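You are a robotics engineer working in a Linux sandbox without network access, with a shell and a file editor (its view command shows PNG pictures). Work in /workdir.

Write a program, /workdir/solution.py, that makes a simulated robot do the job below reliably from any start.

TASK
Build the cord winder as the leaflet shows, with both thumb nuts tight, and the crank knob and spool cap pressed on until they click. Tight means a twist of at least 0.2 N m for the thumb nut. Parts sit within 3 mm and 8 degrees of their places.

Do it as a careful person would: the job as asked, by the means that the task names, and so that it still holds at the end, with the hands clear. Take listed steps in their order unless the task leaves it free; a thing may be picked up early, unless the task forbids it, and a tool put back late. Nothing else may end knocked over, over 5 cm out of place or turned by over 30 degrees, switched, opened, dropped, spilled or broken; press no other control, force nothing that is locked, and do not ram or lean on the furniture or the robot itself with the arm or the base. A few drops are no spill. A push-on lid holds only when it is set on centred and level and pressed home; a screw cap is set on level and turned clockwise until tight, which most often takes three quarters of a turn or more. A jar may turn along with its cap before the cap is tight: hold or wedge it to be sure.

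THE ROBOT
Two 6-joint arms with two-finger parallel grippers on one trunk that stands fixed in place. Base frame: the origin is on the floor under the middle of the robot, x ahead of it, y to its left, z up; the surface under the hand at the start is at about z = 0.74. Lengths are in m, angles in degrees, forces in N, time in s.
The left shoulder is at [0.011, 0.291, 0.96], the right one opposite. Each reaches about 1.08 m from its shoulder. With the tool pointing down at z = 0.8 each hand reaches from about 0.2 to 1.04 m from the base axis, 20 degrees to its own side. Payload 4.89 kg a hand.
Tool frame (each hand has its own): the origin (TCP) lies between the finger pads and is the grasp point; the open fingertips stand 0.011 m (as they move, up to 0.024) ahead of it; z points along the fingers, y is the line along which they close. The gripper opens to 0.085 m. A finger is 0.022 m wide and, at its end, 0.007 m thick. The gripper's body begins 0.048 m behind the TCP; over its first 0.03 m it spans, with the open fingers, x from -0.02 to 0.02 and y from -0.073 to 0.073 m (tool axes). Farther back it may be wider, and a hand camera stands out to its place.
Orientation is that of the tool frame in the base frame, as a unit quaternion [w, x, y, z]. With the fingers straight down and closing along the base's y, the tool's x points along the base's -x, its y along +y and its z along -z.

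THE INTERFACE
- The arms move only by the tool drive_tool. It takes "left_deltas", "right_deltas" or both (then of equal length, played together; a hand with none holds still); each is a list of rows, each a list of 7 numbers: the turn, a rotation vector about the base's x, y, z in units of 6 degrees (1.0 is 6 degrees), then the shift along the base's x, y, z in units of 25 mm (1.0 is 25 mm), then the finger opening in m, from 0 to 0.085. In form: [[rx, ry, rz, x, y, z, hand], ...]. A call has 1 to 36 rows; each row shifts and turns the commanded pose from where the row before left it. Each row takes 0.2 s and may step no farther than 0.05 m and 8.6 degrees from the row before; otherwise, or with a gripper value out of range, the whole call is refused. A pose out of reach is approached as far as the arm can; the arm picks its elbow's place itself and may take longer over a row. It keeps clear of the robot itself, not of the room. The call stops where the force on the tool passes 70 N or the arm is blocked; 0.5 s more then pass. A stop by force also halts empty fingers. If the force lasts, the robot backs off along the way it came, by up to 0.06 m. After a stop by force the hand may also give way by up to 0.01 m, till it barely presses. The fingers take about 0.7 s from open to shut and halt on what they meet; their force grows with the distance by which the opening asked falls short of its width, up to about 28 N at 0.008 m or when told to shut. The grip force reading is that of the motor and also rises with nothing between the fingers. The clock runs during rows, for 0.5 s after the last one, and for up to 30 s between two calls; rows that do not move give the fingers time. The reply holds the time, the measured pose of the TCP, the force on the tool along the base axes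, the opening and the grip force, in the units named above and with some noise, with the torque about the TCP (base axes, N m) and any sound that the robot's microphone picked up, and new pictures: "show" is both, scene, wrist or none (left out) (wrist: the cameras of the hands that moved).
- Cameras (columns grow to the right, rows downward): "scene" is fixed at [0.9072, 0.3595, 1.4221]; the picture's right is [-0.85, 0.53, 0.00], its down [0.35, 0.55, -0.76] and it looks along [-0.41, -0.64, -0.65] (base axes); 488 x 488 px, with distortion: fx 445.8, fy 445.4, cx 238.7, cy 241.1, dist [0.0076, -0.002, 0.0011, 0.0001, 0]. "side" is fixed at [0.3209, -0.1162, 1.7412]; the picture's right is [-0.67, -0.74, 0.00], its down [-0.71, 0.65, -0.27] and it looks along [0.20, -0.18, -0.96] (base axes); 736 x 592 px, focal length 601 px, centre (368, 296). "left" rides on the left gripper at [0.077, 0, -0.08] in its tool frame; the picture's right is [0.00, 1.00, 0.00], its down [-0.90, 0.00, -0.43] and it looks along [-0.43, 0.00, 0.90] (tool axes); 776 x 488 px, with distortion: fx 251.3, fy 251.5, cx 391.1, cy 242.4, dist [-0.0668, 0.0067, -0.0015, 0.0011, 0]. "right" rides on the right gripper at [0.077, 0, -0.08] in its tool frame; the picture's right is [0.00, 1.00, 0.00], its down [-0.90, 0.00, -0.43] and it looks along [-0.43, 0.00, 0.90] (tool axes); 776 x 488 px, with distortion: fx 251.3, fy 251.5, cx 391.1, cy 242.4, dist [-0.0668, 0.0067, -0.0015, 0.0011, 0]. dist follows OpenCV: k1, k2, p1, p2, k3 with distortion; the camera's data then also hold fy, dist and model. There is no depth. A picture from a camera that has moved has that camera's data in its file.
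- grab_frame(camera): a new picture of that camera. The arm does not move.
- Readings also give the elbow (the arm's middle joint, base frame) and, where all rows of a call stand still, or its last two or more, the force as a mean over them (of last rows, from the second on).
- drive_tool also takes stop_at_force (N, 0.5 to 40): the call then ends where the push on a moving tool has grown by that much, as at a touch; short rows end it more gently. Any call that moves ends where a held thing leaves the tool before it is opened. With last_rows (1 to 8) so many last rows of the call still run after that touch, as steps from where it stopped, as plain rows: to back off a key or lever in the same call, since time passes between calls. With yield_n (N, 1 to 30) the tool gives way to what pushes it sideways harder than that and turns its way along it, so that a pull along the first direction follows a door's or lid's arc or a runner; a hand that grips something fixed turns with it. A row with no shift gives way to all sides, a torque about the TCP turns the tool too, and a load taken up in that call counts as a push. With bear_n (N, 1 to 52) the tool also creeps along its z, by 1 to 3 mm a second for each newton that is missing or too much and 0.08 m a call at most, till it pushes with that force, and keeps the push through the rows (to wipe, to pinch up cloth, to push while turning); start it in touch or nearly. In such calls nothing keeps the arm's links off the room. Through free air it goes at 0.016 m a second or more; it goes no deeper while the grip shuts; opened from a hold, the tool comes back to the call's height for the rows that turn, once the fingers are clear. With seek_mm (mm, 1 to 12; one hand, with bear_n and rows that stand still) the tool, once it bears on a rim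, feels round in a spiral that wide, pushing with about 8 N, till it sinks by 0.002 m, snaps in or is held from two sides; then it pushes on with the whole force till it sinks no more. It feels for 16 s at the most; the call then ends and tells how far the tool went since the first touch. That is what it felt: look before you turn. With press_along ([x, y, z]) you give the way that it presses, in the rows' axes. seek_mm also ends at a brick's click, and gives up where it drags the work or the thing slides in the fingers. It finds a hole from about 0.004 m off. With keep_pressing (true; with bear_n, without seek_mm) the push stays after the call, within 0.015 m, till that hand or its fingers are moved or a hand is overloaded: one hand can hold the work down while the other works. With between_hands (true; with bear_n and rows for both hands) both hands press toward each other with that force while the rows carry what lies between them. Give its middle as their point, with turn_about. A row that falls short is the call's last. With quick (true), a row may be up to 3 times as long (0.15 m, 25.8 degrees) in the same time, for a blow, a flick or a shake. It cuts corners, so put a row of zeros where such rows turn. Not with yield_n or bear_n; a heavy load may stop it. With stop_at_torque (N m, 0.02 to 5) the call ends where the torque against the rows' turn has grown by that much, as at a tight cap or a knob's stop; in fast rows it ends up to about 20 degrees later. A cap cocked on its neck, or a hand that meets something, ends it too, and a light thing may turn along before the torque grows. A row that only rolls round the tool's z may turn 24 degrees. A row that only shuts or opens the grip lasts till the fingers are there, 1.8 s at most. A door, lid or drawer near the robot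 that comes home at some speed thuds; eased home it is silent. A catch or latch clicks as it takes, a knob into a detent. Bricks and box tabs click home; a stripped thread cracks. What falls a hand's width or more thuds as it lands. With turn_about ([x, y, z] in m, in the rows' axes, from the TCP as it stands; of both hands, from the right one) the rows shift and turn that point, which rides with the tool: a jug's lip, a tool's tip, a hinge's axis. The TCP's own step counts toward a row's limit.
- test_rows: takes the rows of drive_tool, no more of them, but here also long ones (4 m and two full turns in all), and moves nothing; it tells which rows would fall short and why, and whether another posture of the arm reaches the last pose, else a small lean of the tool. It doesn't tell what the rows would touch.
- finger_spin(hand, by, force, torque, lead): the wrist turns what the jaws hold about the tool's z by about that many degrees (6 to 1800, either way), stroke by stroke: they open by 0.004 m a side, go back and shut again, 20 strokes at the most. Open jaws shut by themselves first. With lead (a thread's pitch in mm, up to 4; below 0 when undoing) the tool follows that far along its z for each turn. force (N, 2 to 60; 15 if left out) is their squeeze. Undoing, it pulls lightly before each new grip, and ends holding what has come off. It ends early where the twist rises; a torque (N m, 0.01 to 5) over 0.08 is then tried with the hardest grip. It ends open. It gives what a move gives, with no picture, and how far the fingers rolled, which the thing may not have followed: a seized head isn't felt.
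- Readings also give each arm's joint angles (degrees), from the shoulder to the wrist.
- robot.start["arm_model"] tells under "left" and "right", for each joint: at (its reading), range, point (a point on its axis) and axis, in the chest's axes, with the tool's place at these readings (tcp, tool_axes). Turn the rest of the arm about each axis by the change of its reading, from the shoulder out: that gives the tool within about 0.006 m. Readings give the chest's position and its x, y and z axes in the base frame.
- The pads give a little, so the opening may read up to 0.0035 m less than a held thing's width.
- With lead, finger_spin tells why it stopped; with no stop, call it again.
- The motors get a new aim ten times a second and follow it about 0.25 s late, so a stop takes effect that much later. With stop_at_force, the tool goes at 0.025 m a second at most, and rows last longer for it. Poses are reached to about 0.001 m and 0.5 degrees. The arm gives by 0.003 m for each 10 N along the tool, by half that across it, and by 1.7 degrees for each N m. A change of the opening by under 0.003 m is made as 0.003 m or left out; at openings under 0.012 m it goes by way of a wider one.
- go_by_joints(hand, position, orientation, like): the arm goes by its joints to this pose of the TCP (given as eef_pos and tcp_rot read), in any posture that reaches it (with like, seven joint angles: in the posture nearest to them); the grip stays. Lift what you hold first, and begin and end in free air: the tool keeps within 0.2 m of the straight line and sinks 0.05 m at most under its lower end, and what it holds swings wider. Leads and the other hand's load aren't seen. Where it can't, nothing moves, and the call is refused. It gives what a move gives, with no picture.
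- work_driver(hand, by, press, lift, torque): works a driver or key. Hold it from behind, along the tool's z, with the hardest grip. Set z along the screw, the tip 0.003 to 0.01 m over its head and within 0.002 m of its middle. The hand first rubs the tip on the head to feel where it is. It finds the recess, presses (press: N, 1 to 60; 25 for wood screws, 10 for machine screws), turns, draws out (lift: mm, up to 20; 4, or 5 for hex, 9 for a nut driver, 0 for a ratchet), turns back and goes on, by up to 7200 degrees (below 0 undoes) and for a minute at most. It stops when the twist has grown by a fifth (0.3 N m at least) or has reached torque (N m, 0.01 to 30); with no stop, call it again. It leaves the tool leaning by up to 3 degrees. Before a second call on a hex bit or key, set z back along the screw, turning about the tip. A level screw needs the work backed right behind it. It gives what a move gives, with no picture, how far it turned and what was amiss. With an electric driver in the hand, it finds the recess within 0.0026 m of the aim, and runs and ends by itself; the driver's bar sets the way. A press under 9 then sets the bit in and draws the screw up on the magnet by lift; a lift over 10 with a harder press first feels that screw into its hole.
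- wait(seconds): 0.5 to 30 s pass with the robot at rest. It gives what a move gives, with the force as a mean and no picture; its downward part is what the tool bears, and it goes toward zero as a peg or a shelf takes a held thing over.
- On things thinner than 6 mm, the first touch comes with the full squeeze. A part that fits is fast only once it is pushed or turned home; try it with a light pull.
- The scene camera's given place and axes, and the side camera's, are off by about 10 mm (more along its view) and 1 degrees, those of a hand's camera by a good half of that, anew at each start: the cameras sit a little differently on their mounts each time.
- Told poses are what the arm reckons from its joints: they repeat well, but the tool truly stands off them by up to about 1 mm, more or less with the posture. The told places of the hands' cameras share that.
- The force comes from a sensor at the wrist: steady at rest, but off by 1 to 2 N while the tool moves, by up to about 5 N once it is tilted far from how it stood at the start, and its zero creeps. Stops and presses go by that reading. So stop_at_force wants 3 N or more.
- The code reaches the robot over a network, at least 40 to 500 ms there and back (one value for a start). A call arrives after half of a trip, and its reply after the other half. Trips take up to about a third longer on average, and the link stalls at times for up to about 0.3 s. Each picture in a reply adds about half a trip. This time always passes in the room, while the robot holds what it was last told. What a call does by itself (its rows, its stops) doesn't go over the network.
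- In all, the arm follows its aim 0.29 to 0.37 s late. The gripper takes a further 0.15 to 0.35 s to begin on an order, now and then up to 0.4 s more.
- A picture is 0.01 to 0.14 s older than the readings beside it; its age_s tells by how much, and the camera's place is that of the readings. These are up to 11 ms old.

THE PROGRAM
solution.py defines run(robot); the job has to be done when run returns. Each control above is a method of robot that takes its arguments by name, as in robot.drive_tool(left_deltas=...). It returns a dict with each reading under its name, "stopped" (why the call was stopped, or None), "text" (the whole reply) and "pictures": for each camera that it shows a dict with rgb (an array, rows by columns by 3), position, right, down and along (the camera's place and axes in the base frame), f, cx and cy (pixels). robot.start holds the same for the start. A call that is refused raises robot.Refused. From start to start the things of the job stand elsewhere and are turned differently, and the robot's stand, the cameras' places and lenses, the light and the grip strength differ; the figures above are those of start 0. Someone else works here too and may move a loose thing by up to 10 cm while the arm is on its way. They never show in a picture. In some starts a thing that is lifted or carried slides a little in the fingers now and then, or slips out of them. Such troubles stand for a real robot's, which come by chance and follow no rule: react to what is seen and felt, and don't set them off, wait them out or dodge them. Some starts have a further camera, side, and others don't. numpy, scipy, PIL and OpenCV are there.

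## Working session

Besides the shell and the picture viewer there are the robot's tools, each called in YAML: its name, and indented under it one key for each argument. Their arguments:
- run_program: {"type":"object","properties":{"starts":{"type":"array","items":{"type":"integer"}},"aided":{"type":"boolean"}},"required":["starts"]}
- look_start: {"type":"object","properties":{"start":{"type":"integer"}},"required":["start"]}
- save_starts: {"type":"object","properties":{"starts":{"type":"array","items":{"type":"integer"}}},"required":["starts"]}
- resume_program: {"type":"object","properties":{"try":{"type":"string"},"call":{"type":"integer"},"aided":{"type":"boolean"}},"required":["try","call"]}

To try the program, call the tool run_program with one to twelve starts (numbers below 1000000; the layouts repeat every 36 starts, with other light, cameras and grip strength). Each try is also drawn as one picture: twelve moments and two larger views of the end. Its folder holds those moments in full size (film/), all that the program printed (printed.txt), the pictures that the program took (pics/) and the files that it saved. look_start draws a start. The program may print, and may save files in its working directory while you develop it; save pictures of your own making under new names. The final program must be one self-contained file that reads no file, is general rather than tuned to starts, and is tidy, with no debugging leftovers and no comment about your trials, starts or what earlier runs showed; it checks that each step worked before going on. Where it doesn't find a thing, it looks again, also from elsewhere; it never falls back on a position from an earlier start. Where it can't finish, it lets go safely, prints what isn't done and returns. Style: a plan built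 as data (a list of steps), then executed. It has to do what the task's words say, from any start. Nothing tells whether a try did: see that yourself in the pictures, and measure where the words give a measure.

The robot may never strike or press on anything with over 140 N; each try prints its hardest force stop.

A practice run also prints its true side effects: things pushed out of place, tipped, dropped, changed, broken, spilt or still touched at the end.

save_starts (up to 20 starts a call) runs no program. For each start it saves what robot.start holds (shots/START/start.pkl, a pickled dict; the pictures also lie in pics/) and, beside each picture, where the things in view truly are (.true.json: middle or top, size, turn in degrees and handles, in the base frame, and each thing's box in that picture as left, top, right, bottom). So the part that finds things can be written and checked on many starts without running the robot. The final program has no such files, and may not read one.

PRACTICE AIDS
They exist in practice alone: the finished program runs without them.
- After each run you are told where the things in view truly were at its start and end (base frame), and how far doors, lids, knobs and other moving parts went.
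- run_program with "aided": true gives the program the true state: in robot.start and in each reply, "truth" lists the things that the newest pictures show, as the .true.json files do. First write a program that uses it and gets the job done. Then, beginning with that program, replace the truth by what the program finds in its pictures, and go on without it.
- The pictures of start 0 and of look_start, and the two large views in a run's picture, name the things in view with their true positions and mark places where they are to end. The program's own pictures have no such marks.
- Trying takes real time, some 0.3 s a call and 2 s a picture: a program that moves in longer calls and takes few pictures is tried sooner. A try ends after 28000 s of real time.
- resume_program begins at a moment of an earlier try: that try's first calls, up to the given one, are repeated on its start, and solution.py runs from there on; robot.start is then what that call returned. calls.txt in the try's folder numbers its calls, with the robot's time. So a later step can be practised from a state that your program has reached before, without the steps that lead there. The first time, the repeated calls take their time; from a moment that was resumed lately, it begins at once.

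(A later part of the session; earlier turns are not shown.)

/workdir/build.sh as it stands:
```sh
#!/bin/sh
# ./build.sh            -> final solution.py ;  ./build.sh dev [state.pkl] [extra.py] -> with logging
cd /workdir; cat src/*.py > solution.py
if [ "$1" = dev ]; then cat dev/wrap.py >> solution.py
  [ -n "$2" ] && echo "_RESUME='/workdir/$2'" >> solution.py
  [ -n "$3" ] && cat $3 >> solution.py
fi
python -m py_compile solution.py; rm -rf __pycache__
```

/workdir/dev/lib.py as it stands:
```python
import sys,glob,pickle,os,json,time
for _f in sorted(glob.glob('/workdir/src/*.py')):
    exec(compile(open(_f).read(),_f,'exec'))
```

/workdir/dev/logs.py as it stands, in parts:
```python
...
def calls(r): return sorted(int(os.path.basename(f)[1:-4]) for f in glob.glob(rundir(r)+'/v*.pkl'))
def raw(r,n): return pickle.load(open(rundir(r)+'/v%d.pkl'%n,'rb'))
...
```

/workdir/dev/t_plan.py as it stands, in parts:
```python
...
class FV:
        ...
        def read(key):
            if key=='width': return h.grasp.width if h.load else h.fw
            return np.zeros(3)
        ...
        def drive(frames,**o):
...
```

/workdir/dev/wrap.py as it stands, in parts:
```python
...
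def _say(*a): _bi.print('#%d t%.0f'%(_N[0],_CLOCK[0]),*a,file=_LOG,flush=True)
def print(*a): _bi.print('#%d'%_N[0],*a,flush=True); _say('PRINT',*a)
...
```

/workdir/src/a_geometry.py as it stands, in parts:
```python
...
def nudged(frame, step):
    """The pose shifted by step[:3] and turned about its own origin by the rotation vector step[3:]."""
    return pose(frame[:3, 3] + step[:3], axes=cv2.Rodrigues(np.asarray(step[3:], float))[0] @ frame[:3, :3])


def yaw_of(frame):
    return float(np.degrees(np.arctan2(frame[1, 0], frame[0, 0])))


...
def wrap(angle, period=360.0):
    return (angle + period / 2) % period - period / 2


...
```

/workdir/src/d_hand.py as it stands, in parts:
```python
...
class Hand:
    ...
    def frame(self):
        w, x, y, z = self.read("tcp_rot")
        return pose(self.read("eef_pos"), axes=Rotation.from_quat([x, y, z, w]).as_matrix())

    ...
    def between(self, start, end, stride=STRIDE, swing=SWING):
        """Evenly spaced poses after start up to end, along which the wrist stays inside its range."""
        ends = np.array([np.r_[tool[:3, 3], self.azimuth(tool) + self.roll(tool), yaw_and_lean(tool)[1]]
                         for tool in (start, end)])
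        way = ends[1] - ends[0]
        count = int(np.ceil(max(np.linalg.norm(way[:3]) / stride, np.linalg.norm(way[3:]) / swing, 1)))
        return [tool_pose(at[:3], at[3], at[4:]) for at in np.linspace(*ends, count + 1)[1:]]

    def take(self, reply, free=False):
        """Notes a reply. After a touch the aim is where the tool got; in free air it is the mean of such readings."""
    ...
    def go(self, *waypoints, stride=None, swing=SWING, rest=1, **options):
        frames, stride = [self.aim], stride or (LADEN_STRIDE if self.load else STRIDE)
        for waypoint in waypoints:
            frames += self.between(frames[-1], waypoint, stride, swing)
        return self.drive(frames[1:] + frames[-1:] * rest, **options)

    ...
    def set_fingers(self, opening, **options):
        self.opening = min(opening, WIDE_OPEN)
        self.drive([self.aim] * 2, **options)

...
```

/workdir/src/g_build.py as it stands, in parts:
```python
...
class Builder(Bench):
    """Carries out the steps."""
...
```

```bash
cd /workdir && grep -n "STEP\|tight\|ran down\|torque" runs/017_start14/dev.log | cut -c1-260 | head -50; ls runs/017_start14/state*; cat dev/x_stop.py dev/x_drop.py dev/data.py
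```

```text
1:#0 t0 STEP study_base base cpu 0
4:#17 t68 STEP draw_near base cpu 21
5:#18 t70 STEP put_on large gear cpu 21
24:#32 t107 STEP put_on spindle gear cpu 24
52:#58 t186 STEP put_on idler gear cpu 32
74:#80 t267 STEP put_on bridge cpu 49
174:#169 t549 STEP screw_on thumb nut cpu 61
191:#198 t648    drive_ right {'stop_at_torque': 0.09} [ 795.2 -318.8  802.3] F [-0.5  0.3  0.1] w24.8 Tz 0.010 stopped in row 9 (right hand): the torque grew by the amount asked 
192:#198 t648  ran down 1920
194:#203 t664    drive_ right {'stop_at_torque': 0.28} [ 795.7 -319.2  804.1] F [ 0.5 -0.1  0.2] w25.2 Tz -0.060 stopped in row 20 (right hand): the torque grew by the amount asked 
195:#204 t666  tight True
196:#204 t666 STEP screw_on thumb nut cpu 63
216:#262 t830    drive_ right {'stop_at_torque': 0.09} [ 605.9 -308.8  802.6] F [0.3 0.6 0. ] w25.6 Tz -0.040 stopped in row 5 (right hand): the torque grew by the amount asked 
217:#262 t830  ran down 2000
219:#267 t843    drive_ right {'stop_at_torque': 0.28} [ 605.8 -309.1  803.9] F [ 0.9 -0.7  0.6] w25.2 Tz -0.100 stopped in row 17 (right hand): the torque grew by the amount asked 
220:#268 t845  tight True
221:#268 t845 STEP put_on crank cpu 65
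238:#283 t880 STEP press_on crank knob cpu 67
253:#296 t916 STEP put_on spool cpu 69
269:#309 t952 STEP press_on spool cap cpu 71
284:#321 t981 STEP put_on cord guide cpu 73
300:#334 t1015 STEP inspect winder cpu 74
runs/017_start14/state0.pkl
runs/017_start14/state169.pkl
runs/017_start14/state17.pkl
runs/017_start14/state18.pkl
runs/017_start14/state204.pkl
runs/017_start14/state268.pkl
runs/017_start14/state283.pkl
runs/017_start14/state296.pkl
runs/017_start14/state309.pkl
runs/017_start14/state32.pkl
runs/017_start14/state321.pkl
runs/017_start14/state334.pkl
runs/017_start14/state58.pkl
runs/017_start14/state80.pkl
_loose=Bench.loose
def _l(s,k):
    try: return _loose(s,k)
    except Setback as e:
        global ATTEMPTS; ATTEMPTS=1; s.survey=lambda:None; raise
Bench.loose=_l
# data collection: drop each part in a random way, then picture it
_NAMES={'winder base':'base','gear bridge':'bridge','empty spool':'spool'}
def _run(robot):
    b=Builder(robot); b.survey(); b.carry_out(PLAN[0]); h=b.right
    rng=np.random.default_rng(int(robot.start['right_eef_pos'][0]*1e6)+int(b.things[1].frame[0,3]*1e5))
    todo=[t for t in b.things if t.kind not in('base','leaflet')]; rng.shuffle(todo); recs=[]
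    for part in todo:
        try:
            b.loose=lambda k:part
            hh,g=b.choose_grasp(part,lambda g:0)
            if hh is not h or g.lean: continue
            b.pick_up(part.kind,lambda g:0)
            ter=b.terrain(); base=b.named('base')
            for _ in range(300):
                near=rng.random()<0.25
                place=apply(base.frame,(rng.uniform(-.13,.13),rng.uniform(-.06,.06),0)) if near else np.array([rng.uniform(.45,.85),rng.uniform(-.6,.05),TABLE])
                tool=tool_pose(place+UP*(rng.uniform(.075,.11)+near*.02),h.azimuth(tool_pose(place,0))+rng.uniform(-120,120))
                lean=rng.uniform(-35,50) if part.kind!='bridge' else rng.uniform(-8,8)
                tool=tool@pose(axes=Rotation.from_euler('yx',[lean,rng.uniform(-35,35)],degrees=True).as_matrix())
                if ter.hazard(h,tool,.085,.05)<3 and ter.room(apply(tool@h.hold,part.shape.skin),.01).min()>.02 and (near or ter.crowding(place+ring(.04,.002))==0): break
            else: b.set_down(h); continue
            b.travel(h,tool); h.load=None; h.set_fingers(.085); h.go(rest=8)
            b.things.remove(part); n0=_N[0]
            h.go(raised(h.aim,.04))
            far=b.look_round(h,place); n1=_N[0]
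            ts=[t for t in h.reply['truth'] if _NAMES.get(t['name'],t['name'])==part.kind and all(np.linalg.norm(np.array(t['centre'])[:2]-o.middle[:2])>.008 for o in b.things if o.kind==part.kind)]
            if not ts: _say('gone',part.kind); continue
            t=min(ts,key=lambda t:np.linalg.norm(t['centre']-place)); spot=np.array(t['centre'])+rng.normal(0,.003,3)
            part.frame=pose((*spot[:2],max(TABLE,t['foot_top_z'][0])),t['yaw']); b.things.append(part); b.built.append(part)
            b.look_round(h,spot,.06,.04)
            _say('DROP',part.kind,t['centre'],t['yaw'],t['tilt'],t['foot_top_z'],'rolled %.0f'%(1000*np.linalg.norm((spot-place)[:2])))
            recs.append(dict(kind=part.kind,n0=n0,n1=n1,n2=_N[0],place=place,spot=spot,truth=t,index=len(b.things)-1)); _pickle.dump((recs,b.clutter),open('drops.pkl','wb'))
        except Setback as e:
            _say('SETBACK',e)
            if h.load: b.set_down(h)
            h.go(raised(h.aim,.06))
exec(open('/workdir/dev/lib.py').read())
NAMES={'winder base':'base','gear bridge':'bridge','empty spool':'spool'}
def truth_things(replies):
    T={}
    for r in replies:
        for t in r.get('truth',[]): T[(t['name'],tuple(t['centre']))]=t
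    out=[]
    for t in T.values():
        k=NAMES.get(t['name'],t['name'])
        if k in SHAPES:
            p=np.array(t['centre']); p[2]=TABLE
            if k=='crank': p-=heading(t['yaw'])*0.0165
            out.append(Thing(k,pose(p,t['yaw'])))
    return out
def load(path):
    log=pickle.load(open(path,'rb')); M={'left':Mount(),'right':Mount()}; views=[]
    for tag,r in log:
        for h,p in r['pictures'].items():
            if h in M: v=View(p,M[h],r[h+'_width']); v.tag=tag; v.hand=h; v.rgb=p['rgb']; views.append(v)
    return views,M,truth_things([r for _,r in log])
def draw(view,things,blockers=(),S=2,box=None):
    im=cv2.resize((255*(view.image[:,:,::-1]/255)**.75).astype(np.uint8),None,fx=S,fy=S,interpolation=cv2.INTER_CUBIC)
    for t in things:
        e=Edges(view,t,blockers)
        for q in (e.pixels+.5)*S-.5: cv2.circle(im,(int(q[0]*8),int(q[1]*8)),5,(255,0,255),-1,cv2.LINE_AA,3)
    if box: im=im[box[1]*S:box[3]*S,box[0]*S:box[2]*S]
    return np.ascontiguousarray(im[::-1,::-1])
```

```bash
cd /workdir && cat start0/pics/000_right.json; ls runs/017_start14 | grep -v "^v\|^state"; sed -n 195,215p runs/017_start14/calls.txt | cut -c1-300
```

```text
{"position": [0.4277, -0.476, 1.0936], "right": [0.003, 1.0, -0.0005], "down": [0.9017, -0.0025, 0.4324], "along": [0.4324, -0.0018, -0.9017], "f": 251.3, "cx": 391.1, "cy": 242.4, "fy": 251.5, "dist": [-0.0668, 0.0067, -0.0015, 0.0011, 0], "model": "radial", "age_s": 0.11}calls.txt
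dev.log
film
film.png
pics
printed.txt
solution.py
195 637.4 s drive_tool
196 641.0 s drive_tool
197 646.2 s drive_tool
198 648.5 s drive_tool
199 650.2 s drive_tool
200 655.0 s drive_tool
201 656.4 s drive_tool
202 658.2 s drive_tool
203 664.4 s drive_tool
204 665.8 s drive_tool
205 667.3 s drive_tool
206 671.8 s drive_tool
207 674.2 s drive_tool
208 678.2 s drive_tool
209 680.0 s drive_tool
210 687.9 s drive_tool
211 690.0 s drive_tool
212 691.5 s drive_tool
213 693.4 s drive_tool
214 697.6 s drive_tool
215 698.9 s drive_tool
```

```bash
cd /workdir && cat > dev/x_tight.py <<'EOF'
def _run(robot):
    b=Builder(robot); h=b.right
    h.go(rest=3,show='wrist'); z0=h.read('wrist_torque')[2]; _say('open Tz %.3f'%z0)
    def nut():
        T=[t for t in h.reply['truth'] if t['name']=='thumb nut']
        return min(T,key=lambda t:np.linalg.norm(t['centre']-h.frame[:3,3])) if T else {'yaw':None,'centre':None}
    _say(nut())
    h.go(nudged(h.aim,np.radians((0,0,0,0,0,40))))
    h.set_fingers(0); h.go(rest=3); _say('shut Tz %.3f'%h.read('wrist_torque')[2],'grip',h.read('grip_force'))
    y0=yaw_of(h.frame)
    for k in range(22):
        h.go(nudged(h.aim,np.radians((0,0,0,0,0,-2))),rest=3,show='wrist')
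        _say('hand %.1f'%wrap(yaw_of(h.frame)-y0),'T',h.read('wrist_torque')*100,'nut',nut()['yaw'])
    h.set_fingers(.035)
EOF
./build.sh dev runs/017_start14/state204.pkl dev/x_tight.py
```

```text
(no output)
```

resume_program:
  try: "017_start14"
  call: 204
  aided: true

```text
start 14: the program ran to its end; ended at 712 s after 27 calls; force stops 0; side effects: none; picture: runs/018_start14/film.png
truly, at the start (base frame, m): winder base middle [0.685, -0.313, 0.764], turned 177.0 degrees; large gear middle [0.618, -0.126, 0.758], turned 76.0 degrees; idler gear middle [0.641, -0.043, 0.745], turned -144.0 degrees; spindle gear middle [0.832, 0.085, 0.778], turned -176.0 degrees; gear bridge middle [0.665, -0.503, 0.745], turned 9.0 degrees; crank middle [0.608, -0.579, 0.755], turned 9.0 degrees; empty spool middle [0.822, -0.425, 0.76], turned 104.0 degrees; cord guide middle [0.667, -0.721, 0.766], turned -6.0 degrees; thumb nut middle [0.701, -0.189, 0.747], turned 43.0 degrees; thumb nut middle [0.773, 0.118, 0.747], turned 173.0 degrees; crank knob middle [0.784, -0.658, 0.754], turned -55.0 degrees; spool cap middle [0.6, -0.404, 0.747], turned -48.0 degrees; blue lock plunger middle [0.675, 0.245, 0.756], turned -108.0 degrees; yellow lock plunger middle [0.755, 0.24, 0.756], turned -75.0 degrees; green lock plunger middle [0.655, 0.315, 0.756], turned -84.0 degrees; white lock plunger middle [0.735, 0.315, 0.756], turned -80.0 degrees
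truly, at the end (base frame, m): winder base middle [0.685, -0.313, 0.764], turned 177.0 degrees; large gear middle [0.732, -0.315, 0.774], turned 49.0 degrees; idler gear middle [0.685, -0.313, 0.76], turned 117.0 degrees; spindle gear middle [0.653, -0.311, 0.793], turned 173.0 degrees; gear bridge middle [0.702, -0.314, 0.772], turned 177.0 degrees; crank middle [0.608, -0.579, 0.755], turned 9.0 degrees; empty spool middle [0.822, -0.425, 0.76], turned 104.0 degrees; cord guide middle [0.667, -0.721, 0.766], turned -6.0 degrees; thumb nut middle [0.796, -0.319, 0.784], turned 118.0 degrees; thumb nut middle [0.773, 0.118, 0.747], turned 173.0 degrees; crank knob middle [0.784, -0.658, 0.754], turned -55.0 degrees; spool cap middle [0.6, -0.404, 0.747], turned -48.0 degrees; leaflet middle [0.99, -0.392, 0.873], turned -86.0 degrees; nest plate middle [0.628, 0.505, 0.747], turned -92.0 degrees; plunger carton middle [1.045, 0.025, 0.782], turned -93.0 degrees
```

```bash
cd /workdir && cut -c1-330 runs/018_start14/dev.log
```

```text
#205 t667 open Tz 0.010
#205 t667 {'name': 'thumb nut', 'centre': [0.796, -0.319, 0.784], 'size': [0.026, 0.026, 0.015], 'yaw': 121.0, 'tilt': 0, 'foot_top_z': [0.777, 0.792]}
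#208 t672 shut Tz -0.030 grip 27.6
#209 t674 hand -1.8 T [12.  7.  2.] nut 121.0
#210 t676 hand -3.9 T [ 6. 20.  0.] nut 121.0
#211 t678 hand -5.8 T [12.  9.  8.] nut 121.0
#212 t679 hand -7.7 T [ 6.  7. 13.] nut 121.0
#213 t681 hand -9.6 T [ 8.  2. 18.] nut 121.0
#214 t683 hand -11.4 T [13.  6. 21.] nut 120.0
#215 t684 hand -13.7 T [13. -2. 21.] nut 120.0
#216 t686 hand -15.4 T [ 5.  0. 17.] nut 120.0
#217 t688 hand -17.5 T [12.  3. 18.] nut 119.0
#218 t690 hand -19.6 T [ 2. 14. 18.] nut 119.0
#219 t691 hand -21.5 T [ 4. 21. 13.] nut 119.0
#220 t693 hand -23.6 T [12.  4. 12.] nut 119.0
#221 t695 hand -25.6 T [ 5. -1. 13.] nut 118.0
#222 t696 hand -27.6 T [12.  2. 11.] nut 118.0
#223 t698 hand -29.7 T [12. 13.  9.] nut 118.0
#224 t700 hand -31.7 T [ 4. 15.  6.] nut 118.0
#225 t702 hand -33.7 T [14.  2.  2.] nut 118.0
#226 t704 hand -35.8 T [ 3. 20. -2.] nut 118.0
#227 t705 hand -37.8 T [6. 8. 6.] nut 118.0
#228 t707 hand -39.7 T [18.  8. 12.] nut 118.0
#229 t709 hand -41.5 T [13. 16. 17.] nut 118.0
#230 t710 hand -43.7 T [ 4. 24. 23.] nut 118.0
#231 t712 END cpu 1
```

```bash
cd /workdir && grep -n "finger_spin" dev/*.py | cut -c1-220; sed -n 183,197p runs/017_start14/dev.log | cut -c1-200; python - <<'EOF'
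exec(open('/workdir/dev/logs.py').read())
for n in calls('17_14'):
    if 176<n<206:
        d=raw('17_14',n); print(n,[(t['centre'],t['yaw']) for t in d['truth'] if t['name']=='thumb nut'])
EOF
```

```text
dev/exp2.py:15:        R.take(robot.finger_spin(hand='right',by=by_,force=15,torque=0.3,lead=1.0)); note(R,'spin %d'%by_); d()
dev/exp4.py:8:        R.take(robot.finger_spin(hand='right',by=90,force=15,torque=0.35,lead=1.0)); note(R,'spin'); print('yaw %.0f'%(yaw_and_lean(R.frame)[0]-by))
dev/exp5.py:9:        R.take(robot.finger_spin(hand='right',by=(90 if tq<.11 else 45)*np.sign(tq),force=15,torque=abs(tq),lead=1.0*np.sign(tq))); note(R,'spin %.2f'%tq); print('yaw %.0f'%(yaw_and_lean(R.frame)[0]-by))
#175 t568  hold True [ 0.2  0.3 -0.   0.   0.   0. ] 0.49
#176 t569  base [ 0.2 -0.4 -0.2] 0.48
#176 t569  hold True [ 0. -0.  0. -0. -0. -0.] 0.50
#178 t573    drive_ right {'stop_at_force': 4} [ 796.3 -318.7  808.7] F [ 0.9 -1.  -1.2] w25.2  stopped in row 8 (right hand): force 
#179 t575    drive_ right {'bear_n': 4} [ 796.3 -318.7  808.7] F [-1.2 -1.4  5.8] w25.2   
#179 t575  lowered [ 0.   0.7  5.6  0.2 -0.1  0.2]
#180 t578    drive_ right {'bear_n': 4} [ 795.3 -319.   808.3] F [0.8 1.7 4. ] w25.2   
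#182 t585  base [-0.1  0.4  0. ] 0.45
#198 t648    drive_ right {'stop_at_torque': 0.09} [ 795.2 -318.8  802.3] F [-0.5  0.3  0.1] w24.8 Tz 0.010 stopped in row 9 (right hand): the torque grew by the amount asked 
#198 t648  ran down 1920
#200 t655  base [-0.   0.1 -0.1] 0.47
#203 t664    drive_ right {'stop_at_torque': 0.28} [ 795.7 -319.2  804.1] F [ 0.5 -0.1  0.2] w25.2 Tz -0.060 stopped in row 20 (right hand): the torque grew by the amount asked 
#204 t666  tight True
#204 t666 STEP screw_on thumb nut cpu 63
#205 t667  arc [-131.3 -231.3]
182 [([0.796, -0.319, 0.79], 22.0), ([0.773, 0.118, 0.747], 173.0)]
200 [([0.796, -0.319, 0.784], 151.0), ([0.773, 0.118, 0.747], 173.0)]
```

```bash
cd /workdir && sed -n 178,204p runs/017_start14/calls.txt | tr '\n' ';'; cat dev/lib.py; ls runs/00[6-9]* runs/01[0-3]* | head -80
```

```text
178 573.2 s drive_tool;179 574.7 s drive_tool;180 578.5 s drive_tool;181 580.6 s drive_tool;182 584.8 s drive_tool;183 586.2 s drive_tool;184 587.4 s drive_tool;185 588.9 s drive_tool;186 592.5 s drive_tool;187 597.7 s drive_tool;188 603.4 s drive_tool;189 609.2 s drive_tool;190 613.2 s drive_tool;191 618.3 s drive_tool;192 622.8 s drive_tool;193 628.3 s drive_tool;194 632.3 s drive_tool;195 637.4 s drive_tool;196 641.0 s drive_tool;197 646.2 s drive_tool;198 648.5 s drive_tool;199 650.2 s drive_tool;200 655.0 s drive_tool;201 656.4 s drive_tool;202 658.2 s drive_tool;203 664.4 s drive_tool;204 665.8 s drive_tool;import sys,glob,pickle,os,json,time
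for _f in sorted(glob.glob('/workdir/src/*.py')):
    exec(compile(open(_f).read(),_f,'exec'))
runs/006_start0:
calls.txt
film
film.png
log.pkl
pics
printed.txt
solution.py

runs/007_start0:
bridge_after.png
bridge_grip.png
bridge_hover.png
calls.txt
film
film.png
idler gear_after.png
idler gear_grip.png
idler gear_hover.png
large gear_after.png
large gear_grip.png
large gear_hover.png
pics
printed.txt
solution.py
spindle gear_after.png
spindle gear_grip.png
spindle gear_hover.png
state18.pkl
state30.pkl
state42.pkl
state54.pkl

runs/008_start0:
calls.txt
film
film.png
pics
printed.txt
solution.py
spin66.png
spin68.png
spin70.png
spin72.png
spin74.png
state64.pkl
state74.pkl
thumb nut_grip.png
thumb nut_hover.png

runs/009_start0:
calls.txt
cord guide_after.png
cord guide_grip.png
cord guide_hover.png
crank knob_after.png
crank knob_grip.png
crank knob_hover.png
crank_after.png
crank_grip.png
crank_hover.png
film
film.png
pics
printed.txt
solution.py
spool cap_after.png
spool cap_grip.png
spool cap_hover.png
spool_after.png
spool_grip.png
spool_hover.png
state134.pkl
state146.pkl
state162.pkl
state174.pkl
state190.pkl
state203.pkl
thumb nut_grip.png
thumb nut_hover.png
```

```bash
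cd /workdir && cat > dev/x_tight.py <<'EOF'
def _run(robot):
    b=Builder(robot); h=b.right; h.aim=h.frame; h.opening=.035
    def nut():
        T=[t for t in h.reply['truth'] if t['name']=='thumb nut']
        return min(T,key=lambda t:np.linalg.norm(t['centre']-h.frame[:3,3]))['yaw'] if T else None
    def turn(a,**k): return h.go(nudged(h.aim,np.radians((0,0,0,0,0,a))),rest=3,show='wrist',**k)
    y0=yaw_of(h.frame)
    def note(s=''): _say(s,'hand %.1f'%wrap(yaw_of(h.frame)-y0),'T',h.read('wrist_torque')*100,'w%.1f'%(h.read('width')*1000),'nut',nut())
    turn(-30); note('open'); h.set_fingers(0); turn(0); note('shut')
    for k in range(6): turn(5); note('undo')
    for k in range(26): turn(-3); note()
    h.set_fingers(.035); turn(78); note('open')
    for tq in (.25,.3,.35,.45):
        h.take(robot.finger_spin(hand='right',by=45,force=60,torque=tq,lead=1.0)); h.opening=.035; turn(0); note('spin %.2f'%tq)
        turn(wrap(y0-yaw_of(h.frame)))
EOF
./build.sh dev runs/017_start14/state169.pkl dev/x_tight.py
```

```text
(no output)
```

resume_program:
  try: "017_start14"
  call: 201
  aided: true

```text
start 14: the program ran to its end; ended at 780 s after 49 calls; force stops 0; side effects: none; picture: runs/019_start14/film.png
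truly, at the start (base frame, m): winder base middle [0.685, -0.313, 0.764], turned 177.0 degrees; large gear middle [0.618, -0.126, 0.758], turned 76.0 degrees; idler gear middle [0.641, -0.043, 0.745], turned -144.0 degrees; spindle gear middle [0.832, 0.085, 0.778], turned -176.0 degrees; gear bridge middle [0.665, -0.503, 0.745], turned 9.0 degrees; crank middle [0.608, -0.579, 0.755], turned 9.0 degrees; empty spool middle [0.822, -0.425, 0.76], turned 104.0 degrees; cord guide middle [0.667, -0.721, 0.766], turned -6.0 degrees; thumb nut middle [0.701, -0.189, 0.747], turned 43.0 degrees; thumb nut middle [0.773, 0.118, 0.747], turned 173.0 degrees; crank knob middle [0.784, -0.658, 0.754], turned -55.0 degrees; spool cap middle [0.6, -0.404, 0.747], turned -48.0 degrees; blue lock plunger middle [0.675, 0.245, 0.756], turned -108.0 degrees; yellow lock plunger middle [0.755, 0.24, 0.756], turned -75.0 degrees; green lock plunger middle [0.655, 0.315, 0.756], turned -84.0 degrees; white lock plunger middle [0.735, 0.315, 0.756], turned -80.0 degrees
truly, at the end (base frame, m): winder base middle [0.685, -0.313, 0.764], turned 177.0 degrees; large gear middle [0.732, -0.316, 0.774], turned 49.0 degrees; idler gear middle [0.685, -0.313, 0.76], turned 117.0 degrees; spindle gear middle [0.653, -0.312, 0.793], turned 173.0 degrees; gear bridge middle [0.702, -0.314, 0.772], turned 177.0 degrees; crank middle [0.608, -0.579, 0.755], turned 9.0 degrees; empty spool middle [0.822, -0.425, 0.76], turned 104.0 degrees; cord guide middle [0.667, -0.721, 0.766], turned -6.0 degrees; thumb nut middle [0.796, -0.319, 0.784], turned 119.0 degrees; thumb nut middle [0.773, 0.118, 0.747], turned 173.0 degrees; crank knob middle [0.784, -0.658, 0.754], turned -55.0 degrees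; spool cap middle [0.6, -0.404, 0.747], turned -48.0 degrees; leaflet middle [0.99, -0.392, 0.873], turned -86.0 degrees; nest plate middle [0.628, 0.505, 0.747], turned -92.0 degrees; plunger carton middle [1.045, 0.025, 0.782], turned -93.0 degrees
```

```bash
cd /workdir && cut -c1-430 runs/019_start14/dev.log
```

```text
#170 t659 open hand -30.0 T [ 7. 15.  3.] w35.6 nut 151.0
#172 t662 shut hand -29.9 T [7. 5. 2.] w25.6 nut 151.0
#173 t664 undo hand -25.2 T [10. -1.  1.] w25.6 nut 156.0
#174 t666 undo hand -19.9 T [13. 16.  1.] w25.6 nut 161.0
#175 t668 undo hand -15.2 T [18. -2.  1.] w25.6 nut 166.0
#176 t669 undo hand -10.0 T [15.  8. -4.] w25.6 nut 171.0
#177 t671 undo hand -4.9 T [3. 9. 2.] w25.6 nut 176.0
#178 t673 undo hand -0.1 T [14.  9. -3.] w25.6 nut -179.0
#179 t674  hand -3.1 T [9. 8. 3.] w25.6 nut 178.0
#180 t676  hand -6.0 T [11. 11.  2.] w25.6 nut 175.0
#181 t678  hand -9.1 T [14. 17.  4.] w25.6 nut 172.0
#182 t680  hand -12.0 T [ 9. 14.  4.] w25.6 nut 168.0
#183 t681  hand -14.9 T [10. 11.  3.] w25.6 nut 165.0
#184 t683  hand -18.1 T [12. 16.  2.] w25.6 nut 162.0
#185 t685  hand -21.0 T [ 5. 15.  4.] w25.6 nut 159.0
#186 t686  hand -24.2 T [23. 15.  4.] w25.6 nut 156.0
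#187 t688  hand -27.0 T [13.  8.  3.] w25.6 nut 153.0
#188 t690  hand -30.1 T [ 7. 12.  4.] w25.6 nut 150.0
#189 t692  hand -33.2 T [ 6. 13.  6.] w25.6 nut 147.0
#190 t694  hand -36.0 T [9. 9. 8.] w25.6 nut 144.0
#191 t695  hand -39.0 T [12. 10.  8.] w25.6 nut 141.0
#192 t697  hand -42.1 T [ 8. 10.  7.] w25.6 nut 138.0
#193 t699  hand -44.9 T [ 7. 16.  8.] w25.6 nut 135.0
#194 t700  hand -47.8 T [5. 1. 8.] w25.6 nut 132.0
#195 t702  hand -50.8 T [ 8.  2. 12.] w25.6 nut 129.0
#196 t704  hand -53.8 T [ 4. 18. 14.] w25.6 nut 126.0
#197 t706  hand -56.6 T [ 9. 19. 23.] w25.6 nut 125.0
#198 t707  hand -59.8 T [15. 15. 14.] w25.9 nut 124.0
#199 t709  hand -62.7 T [ 9. 23. 12.] w25.9 nut 124.0
#200 t711  hand -65.9 T [12. 20.  9.] w25.9 nut 124.0
#201 t713  hand -69.0 T [10. 13.  9.] w25.9 nut 124.0
#202 t714  hand -71.8 T [4. 4. 7.] w25.6 nut 124.0
#203 t716  hand -75.1 T [11.  1. -3.] w25.6 nut 124.0
#204 t718  hand -77.8 T [15. 21.  8.] w25.2 nut 124.0
#206 t723 open hand 0.0 T [6. 7. 3.] w35.6 nut 124.0
#207 t739    finger right {'hand': 'right', 'by': 45, 'force': 60, 'torque': 0.25, 'lead': 1.0} [ 796.  -318.8  803.7] F [ 0.4 -0.8  0.4] w39.6  the twist at the wrist rose to the torque asked for fingers rolled: 17.0|strokes: 2
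#208 t741 spin 0.25 hand -25.6 T [8. 7. 3.] w35.6 nut 120.0
#210 t752    finger right {'hand': 'right', 'by': 45, 'force': 60, 'torque': 0.3, 'lead': 1.0} [ 795.9 -319.5  803.7] F [1.3 0.2 0.1] w38.9   fingers rolled: 45.0|strokes: 1
#211 t754 spin 0.30 hand -44.8 T [ 2. 20.  0.] w34.7 nut 120.0
#213 t764    finger right {'hand': 'right', 'by': 45, 'force': 60, 'torque': 0.35, 'lead': 1.0} [ 795.7 -319.3  803.6] F [ 0.6 -0.9  0.4] w38.9   fingers rolled: 45.0|strokes: 1
#214 t766 spin 0.35 hand -45.5 T [13. 12.  1.] w34.7 nut 119.0
#216 t776    finger right {'hand': 'right', 'by': 45, 'force': 60, 'torque': 0.45, 'lead': 1.0} [ 795.8 -319.3  803.2] F [ 1.  -0.5  0.2] w38.9   fingers rolled: 45.0|strokes: 1
#217 t777 spin 0.45 hand -44.8 T [5. 9. 2.] w34.7 nut 119.0
#218 t780 END cpu 3
```

```bash
cd /workdir && cat > dev/x_tight.py <<'EOF'
def _run(robot):
    b=Builder(robot); h=b.right; h.aim=h.frame; h.opening=.035
    def nut():
        T=[t for t in h.reply['truth'] if t['name']=='thumb nut']
        return min(T,key=lambda t:np.linalg.norm(t['centre']-h.frame[:3,3]))['yaw'] if T else None
    def turn(a,**k): return h.go(nudged(h.aim,np.radians((0,0,0,0,0,a))),rest=3,show='wrist',**k)
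    y0=yaw_of(h.frame)+60
    def note(s=''): _say(s,'hand %.1f'%wrap(yaw_of(h.frame)-y0),'Tz %.2f'%h.read('wrist_torque')[2],'w%.1f'%(h.read('width')*1000))
    for tq in (.3,.26,.34):
      for ph in (0,8,15,23):
        h.set_fingers(.035); h.go(nudged(h.aim,np.radians((0,0,0,0,0,wrap(y0-ph-yaw_of(h.aim))))))
        h.opening=0
        st=h.drive([h.aim]+h.between(h.aim,nudged(h.aim,np.radians((0,0,0,0,0,-66))),swing=3),stop_at_torque=tq); note('in-call %.2f ph %d %s'%(tq,ph,(st or '')[:18]))
        h.set_fingers(.035); h.go(nudged(h.aim,np.radians((0,0,0,0,0,wrap(y0-ph-yaw_of(h.aim))))))
        h.set_fingers(0); t0=h.read('wrist_torque')[2]
        st=h.drive(h.between(h.aim,nudged(h.aim,np.radians((0,0,0,0,0,-66))),swing=3),stop_at_torque=tq); note('   pre-shut %.2f %s'%(t0,(st or '')[:18]))
      h.set_fingers(.035); turn(0); _say('nut',nut())
EOF
./build.sh dev runs/017_start14/state204.pkl dev/x_tight.py
```

```text
(no output)
```

resume_program:
  try: "017_start14"
  call: 204
  aided: true

```text
start 14: the program ran to its end; ended at 873 s after 90 calls; force stops 0; side effects: none; picture: runs/020_start14/film.png
truly, at the start (base frame, m): winder base middle [0.685, -0.313, 0.764], turned 177.0 degrees; large gear middle [0.618, -0.126, 0.758], turned 76.0 degrees; idler gear middle [0.641, -0.043, 0.745], turned -144.0 degrees; spindle gear middle [0.832, 0.085, 0.778], turned -176.0 degrees; gear bridge middle [0.665, -0.503, 0.745], turned 9.0 degrees; crank middle [0.608, -0.579, 0.755], turned 9.0 degrees; empty spool middle [0.822, -0.425, 0.76], turned 104.0 degrees; cord guide middle [0.667, -0.721, 0.766], turned -6.0 degrees; thumb nut middle [0.701, -0.189, 0.747], turned 43.0 degrees; thumb nut middle [0.773, 0.118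, 0.747], turned 173.0 degrees; crank knob middle [0.784, -0.658, 0.754], turned -55.0 degrees; spool cap middle [0.6, -0.404, 0.747], turned -48.0 degrees; blue lock plunger middle [0.675, 0.245, 0.756], turned -108.0 degrees; yellow lock plunger middle [0.755, 0.24, 0.756], turned -75.0 degrees; green lock plunger middle [0.655, 0.315, 0.756], turned -84.0 degrees; white lock plunger middle [0.735, 0.315, 0.756], turned -80.0 degrees
truly, at the end (base frame, m): winder base middle [0.685, -0.314, 0.764], turned 177.0 degrees; large gear middle [0.732, -0.316, 0.774], turned 49.0 degrees; idler gear middle [0.685, -0.313, 0.76], turned 117.0 degrees; spindle gear middle [0.653, -0.312, 0.793], turned 173.0 degrees; gear bridge middle [0.702, -0.315, 0.772], turned 176.0 degrees; crank middle [0.608, -0.579, 0.755], turned 9.0 degrees; empty spool middle [0.822, -0.425, 0.76], turned 104.0 degrees; cord guide middle [0.667, -0.721, 0.766], turned -6.0 degrees; thumb nut middle [0.796, -0.32, 0.784], turned 111.0 degrees; thumb nut middle [0.773, 0.118, 0.747], turned 173.0 degrees; crank knob middle [0.784, -0.658, 0.754], turned -55.0 degrees; spool cap middle [0.6, -0.404, 0.747], turned -48.0 degrees; leaflet middle [0.99, -0.392, 0.873], turned -86.0 degrees; nest plate middle [0.628, 0.505, 0.747], turned -92.0 degrees; plunger carton middle [1.045, 0.025, 0.782], turned -93.0 degrees
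```

```bash
cd /workdir && grep -v drive_ runs/020_start14/dev.log | cut -c1-200
```

```text
#207 t671 in-call 0.30 ph 0 stopped in row 4 ( hand -1.1 Tz -0.05 w25.2
#211 t677    pre-shut 0.02 stopped in row 3 ( hand -1.6 Tz 0.00 w25.6
#214 t684 in-call 0.30 ph 8 stopped in row 11  hand -31.8 Tz -0.04 w25.2
#218 t692    pre-shut 0.02 stopped in row 10  hand -32.2 Tz -0.04 w25.2
#221 t699 in-call 0.30 ph 15 stopped in row 9 ( hand -32.3 Tz -0.04 w25.2
#225 t706    pre-shut 0.02 stopped in row 8 ( hand -32.7 Tz -0.03 w25.2
#228 t712 in-call 0.30 ph 23 stopped in row 6 ( hand -33.0 Tz 0.02 w25.6
#232 t718    pre-shut 0.04 stopped in row 5 ( hand -32.6 Tz -0.05 w25.2
#234 t721 nut 119.0
#237 t726 in-call 0.26 ph 0 stopped in row 4 ( hand -2.5 Tz -0.06 w25.2
#241 t732    pre-shut 0.00 stopped in row 3 ( hand -2.4 Tz -0.06 w25.2
#244 t739 in-call 0.26 ph 8 stopped in row 12  hand -32.4 Tz -0.07 w25.2
#248 t747    pre-shut 0.03 stopped in row 11  hand -33.7 Tz -0.05 w25.2
#251 t754 in-call 0.26 ph 15 stopped in row 9 ( hand -33.2 Tz -0.09 w25.2
#255 t762    pre-shut 0.01 stopped in row 8 ( hand -32.6 Tz -0.10 w25.2
#258 t767 in-call 0.26 ph 23 stopped in row 7 ( hand -33.3 Tz -0.07 w25.2
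#262 t774    pre-shut 0.00 stopped in row 6 ( hand -33.7 Tz -0.05 w25.2
#264 t777 nut 117.0
#267 t788 in-call 0.34 ph 0  hand -65.5 Tz 0.31 w25.2
#271 t801    pre-shut 0.01  hand -65.8 Tz 0.30 w25.2
#274 t814 in-call 0.34 ph 8  hand -73.8 Tz 0.23 w25.9
#278 t827    pre-shut 0.08  hand -73.8 Tz 0.23 w25.6
#281 t839 in-call 0.34 ph 15  hand -80.9 Tz 0.18 w25.9
#285 t848    pre-shut 0.06 stopped in row 10  hand -40.1 Tz 0.02 w25.6
#288 t857 in-call 0.34 ph 23 stopped in row 19  hand -70.2 Tz 0.02 w25.6
#292 t869    pre-shut 0.01  hand -88.9 Tz 0.10 w25.6
#294 t873 nut 111.0
#294 t873 END cpu 1
```

```bash
cd /workdir && grep -n " base \| mount\|survey\|STEP\|PRINT" runs/017_start2/dev.log | cut -d: -f2- | cut -c1-130 | head -90
```

```text
#0 t0 STEP study_base base cpu 0
#14 t34 survey [ 3.   8.1 -0.3 -0.6 -3.9 -1.3] [  1.2   6.4  -4.3 -15.4  -0.7   9.1] 13 missing []
#17 t68  mount [ -0.3   6.6  -3.6 -14.1   3.5  -0. ]
#17 t68 STEP draw_near base cpu 22
#18 t70  grasp base left drawback 13 lean 10 roll -46
#20 t83  recognise base  [-0.   1.  -0.7] 0.58
#20 t83  grasp base left drawback 13 lean 10 roll -36
#21 t89  recognise base  [-1.4  0.5  0.1] 0.56
#23 t95  held base w17.6 [ 1.3  0.9  2.4  0.2 -0.  -0.2] 0.28
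#29 t121  base [ -2.6 -12.7  -4.6] 0.66
#29 t121 STEP put_on large gear cpu 31
#34 t141  base [-0.   0.4 -0.1] 0.72
#35 t143  base [-0.1 -0.   0. ] 0.75
#43 t158  base [-0.   0.3  0.1] 0.71
#43 t158 STEP put_on spindle gear cpu 34
#58 t204  base [ 0.1 -1.1  0. ] 0.67
#59 t206  base [-0.   0.1 -0. ] 0.66
#65 t217  base [ 0.1 -0.1 -0.1] 0.70
#65 t217 STEP put_on idler gear cpu 42
#82 t275  base [-0.4  0.4  0. ] 0.65
#83 t277  base [ 0.2 -0.   0. ] 0.67
#89 t287  base [ 0. -0.  0.] 0.69
#89 t287 STEP put_on bridge cpu 46
#95 t307  base [-2.   0.3  0. ] 0.79
#96 t309  base [ 2.  -0.1 -0. ] 0.84
#103 t326  base [-0.1  0.2 -0. ] 0.77
#103 t326 STEP screw_on thumb nut cpu 47
#109 t343  base [-0.4  0.8  0.5] 0.43
#110 t345  base [ 0.1  0.8 -0.3] 0.54
#120 t370  base [ 0.2  0.5 -0.3] 0.57
#137 t439  base [-0.2 -0.2 -0. ] 0.56
#142 t448 STEP screw_on thumb nut cpu 49
#159 t508  base [ 0.6  1.1 -0.2] 0.28
#160 t509  base [ 0.1 -0.1  0.1] 0.31
#169 t533 PRINT Setback: the thumb nut does not find its seat.
#175 t553  base [-0.7 -2.6  0.1] 0.75
#201 t664 PRINT Setback: no hand can get at the thumb nut.
#236 t847 PRINT Setback: no hand can get at the thumb nut.
#269 t1018 PRINT Setback: no hand can get at the thumb nut.
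#329 t1334  base [ 0.6 -0.6 -0.1] 0.63
#330 t1336  base [-0.1 -0.6  0. ] 0.62
#336 t1350  base [ 0.2 -0.1  0.2] 0.58
#381 t1467  base [ 0.1  0.4 -0.1] 0.54
#385 t1476 STEP put_on crank cpu 321
#391 t1497  base [-0.9  1.4 -0.1] 0.76
#392 t1499  base [ 0.3 -0.1 -0.2] 0.66
#400 t1512  base [0.1 0.1 0. ] 0.80
#400 t1512 STEP press_on crank knob cpu 323
#407 t1536  base [-0.7  0.9 -0. ] 0.64
#408 t1538  base [ 0.5 -0.3 -0.2] 0.57
#413 t1549 STEP put_on spool cpu 325
#419 t1568  base [ 0.1 -1.5  0.2] 0.76
#420 t1570  base [-0.2  0.1  0.1] 0.73
#426 t1585  base [ 0.1 -0.   0. ] 0.75
#426 t1585 STEP press_on spool cap cpu 327
#432 t1607  base [-0.1  0.1 -0.1] 0.75
#433 t1608  base [ 0.3 -0.3 -0. ] 0.74
#439 t1620 STEP put_on cord guide cpu 329
#445 t1638  base [-0.3 -0.6  0.1] 0.70
#446 t1640  base [0.3 0.1 0. ] 0.68
#454 t1655  base [-0.  -0.4 -0. ] 0.68
#454 t1655 STEP inspect winder cpu 331
#458 t1668  base [-0.2  1.3 -0.1] 0.72
#458 t1668 PRINT The cord winder is built.
```

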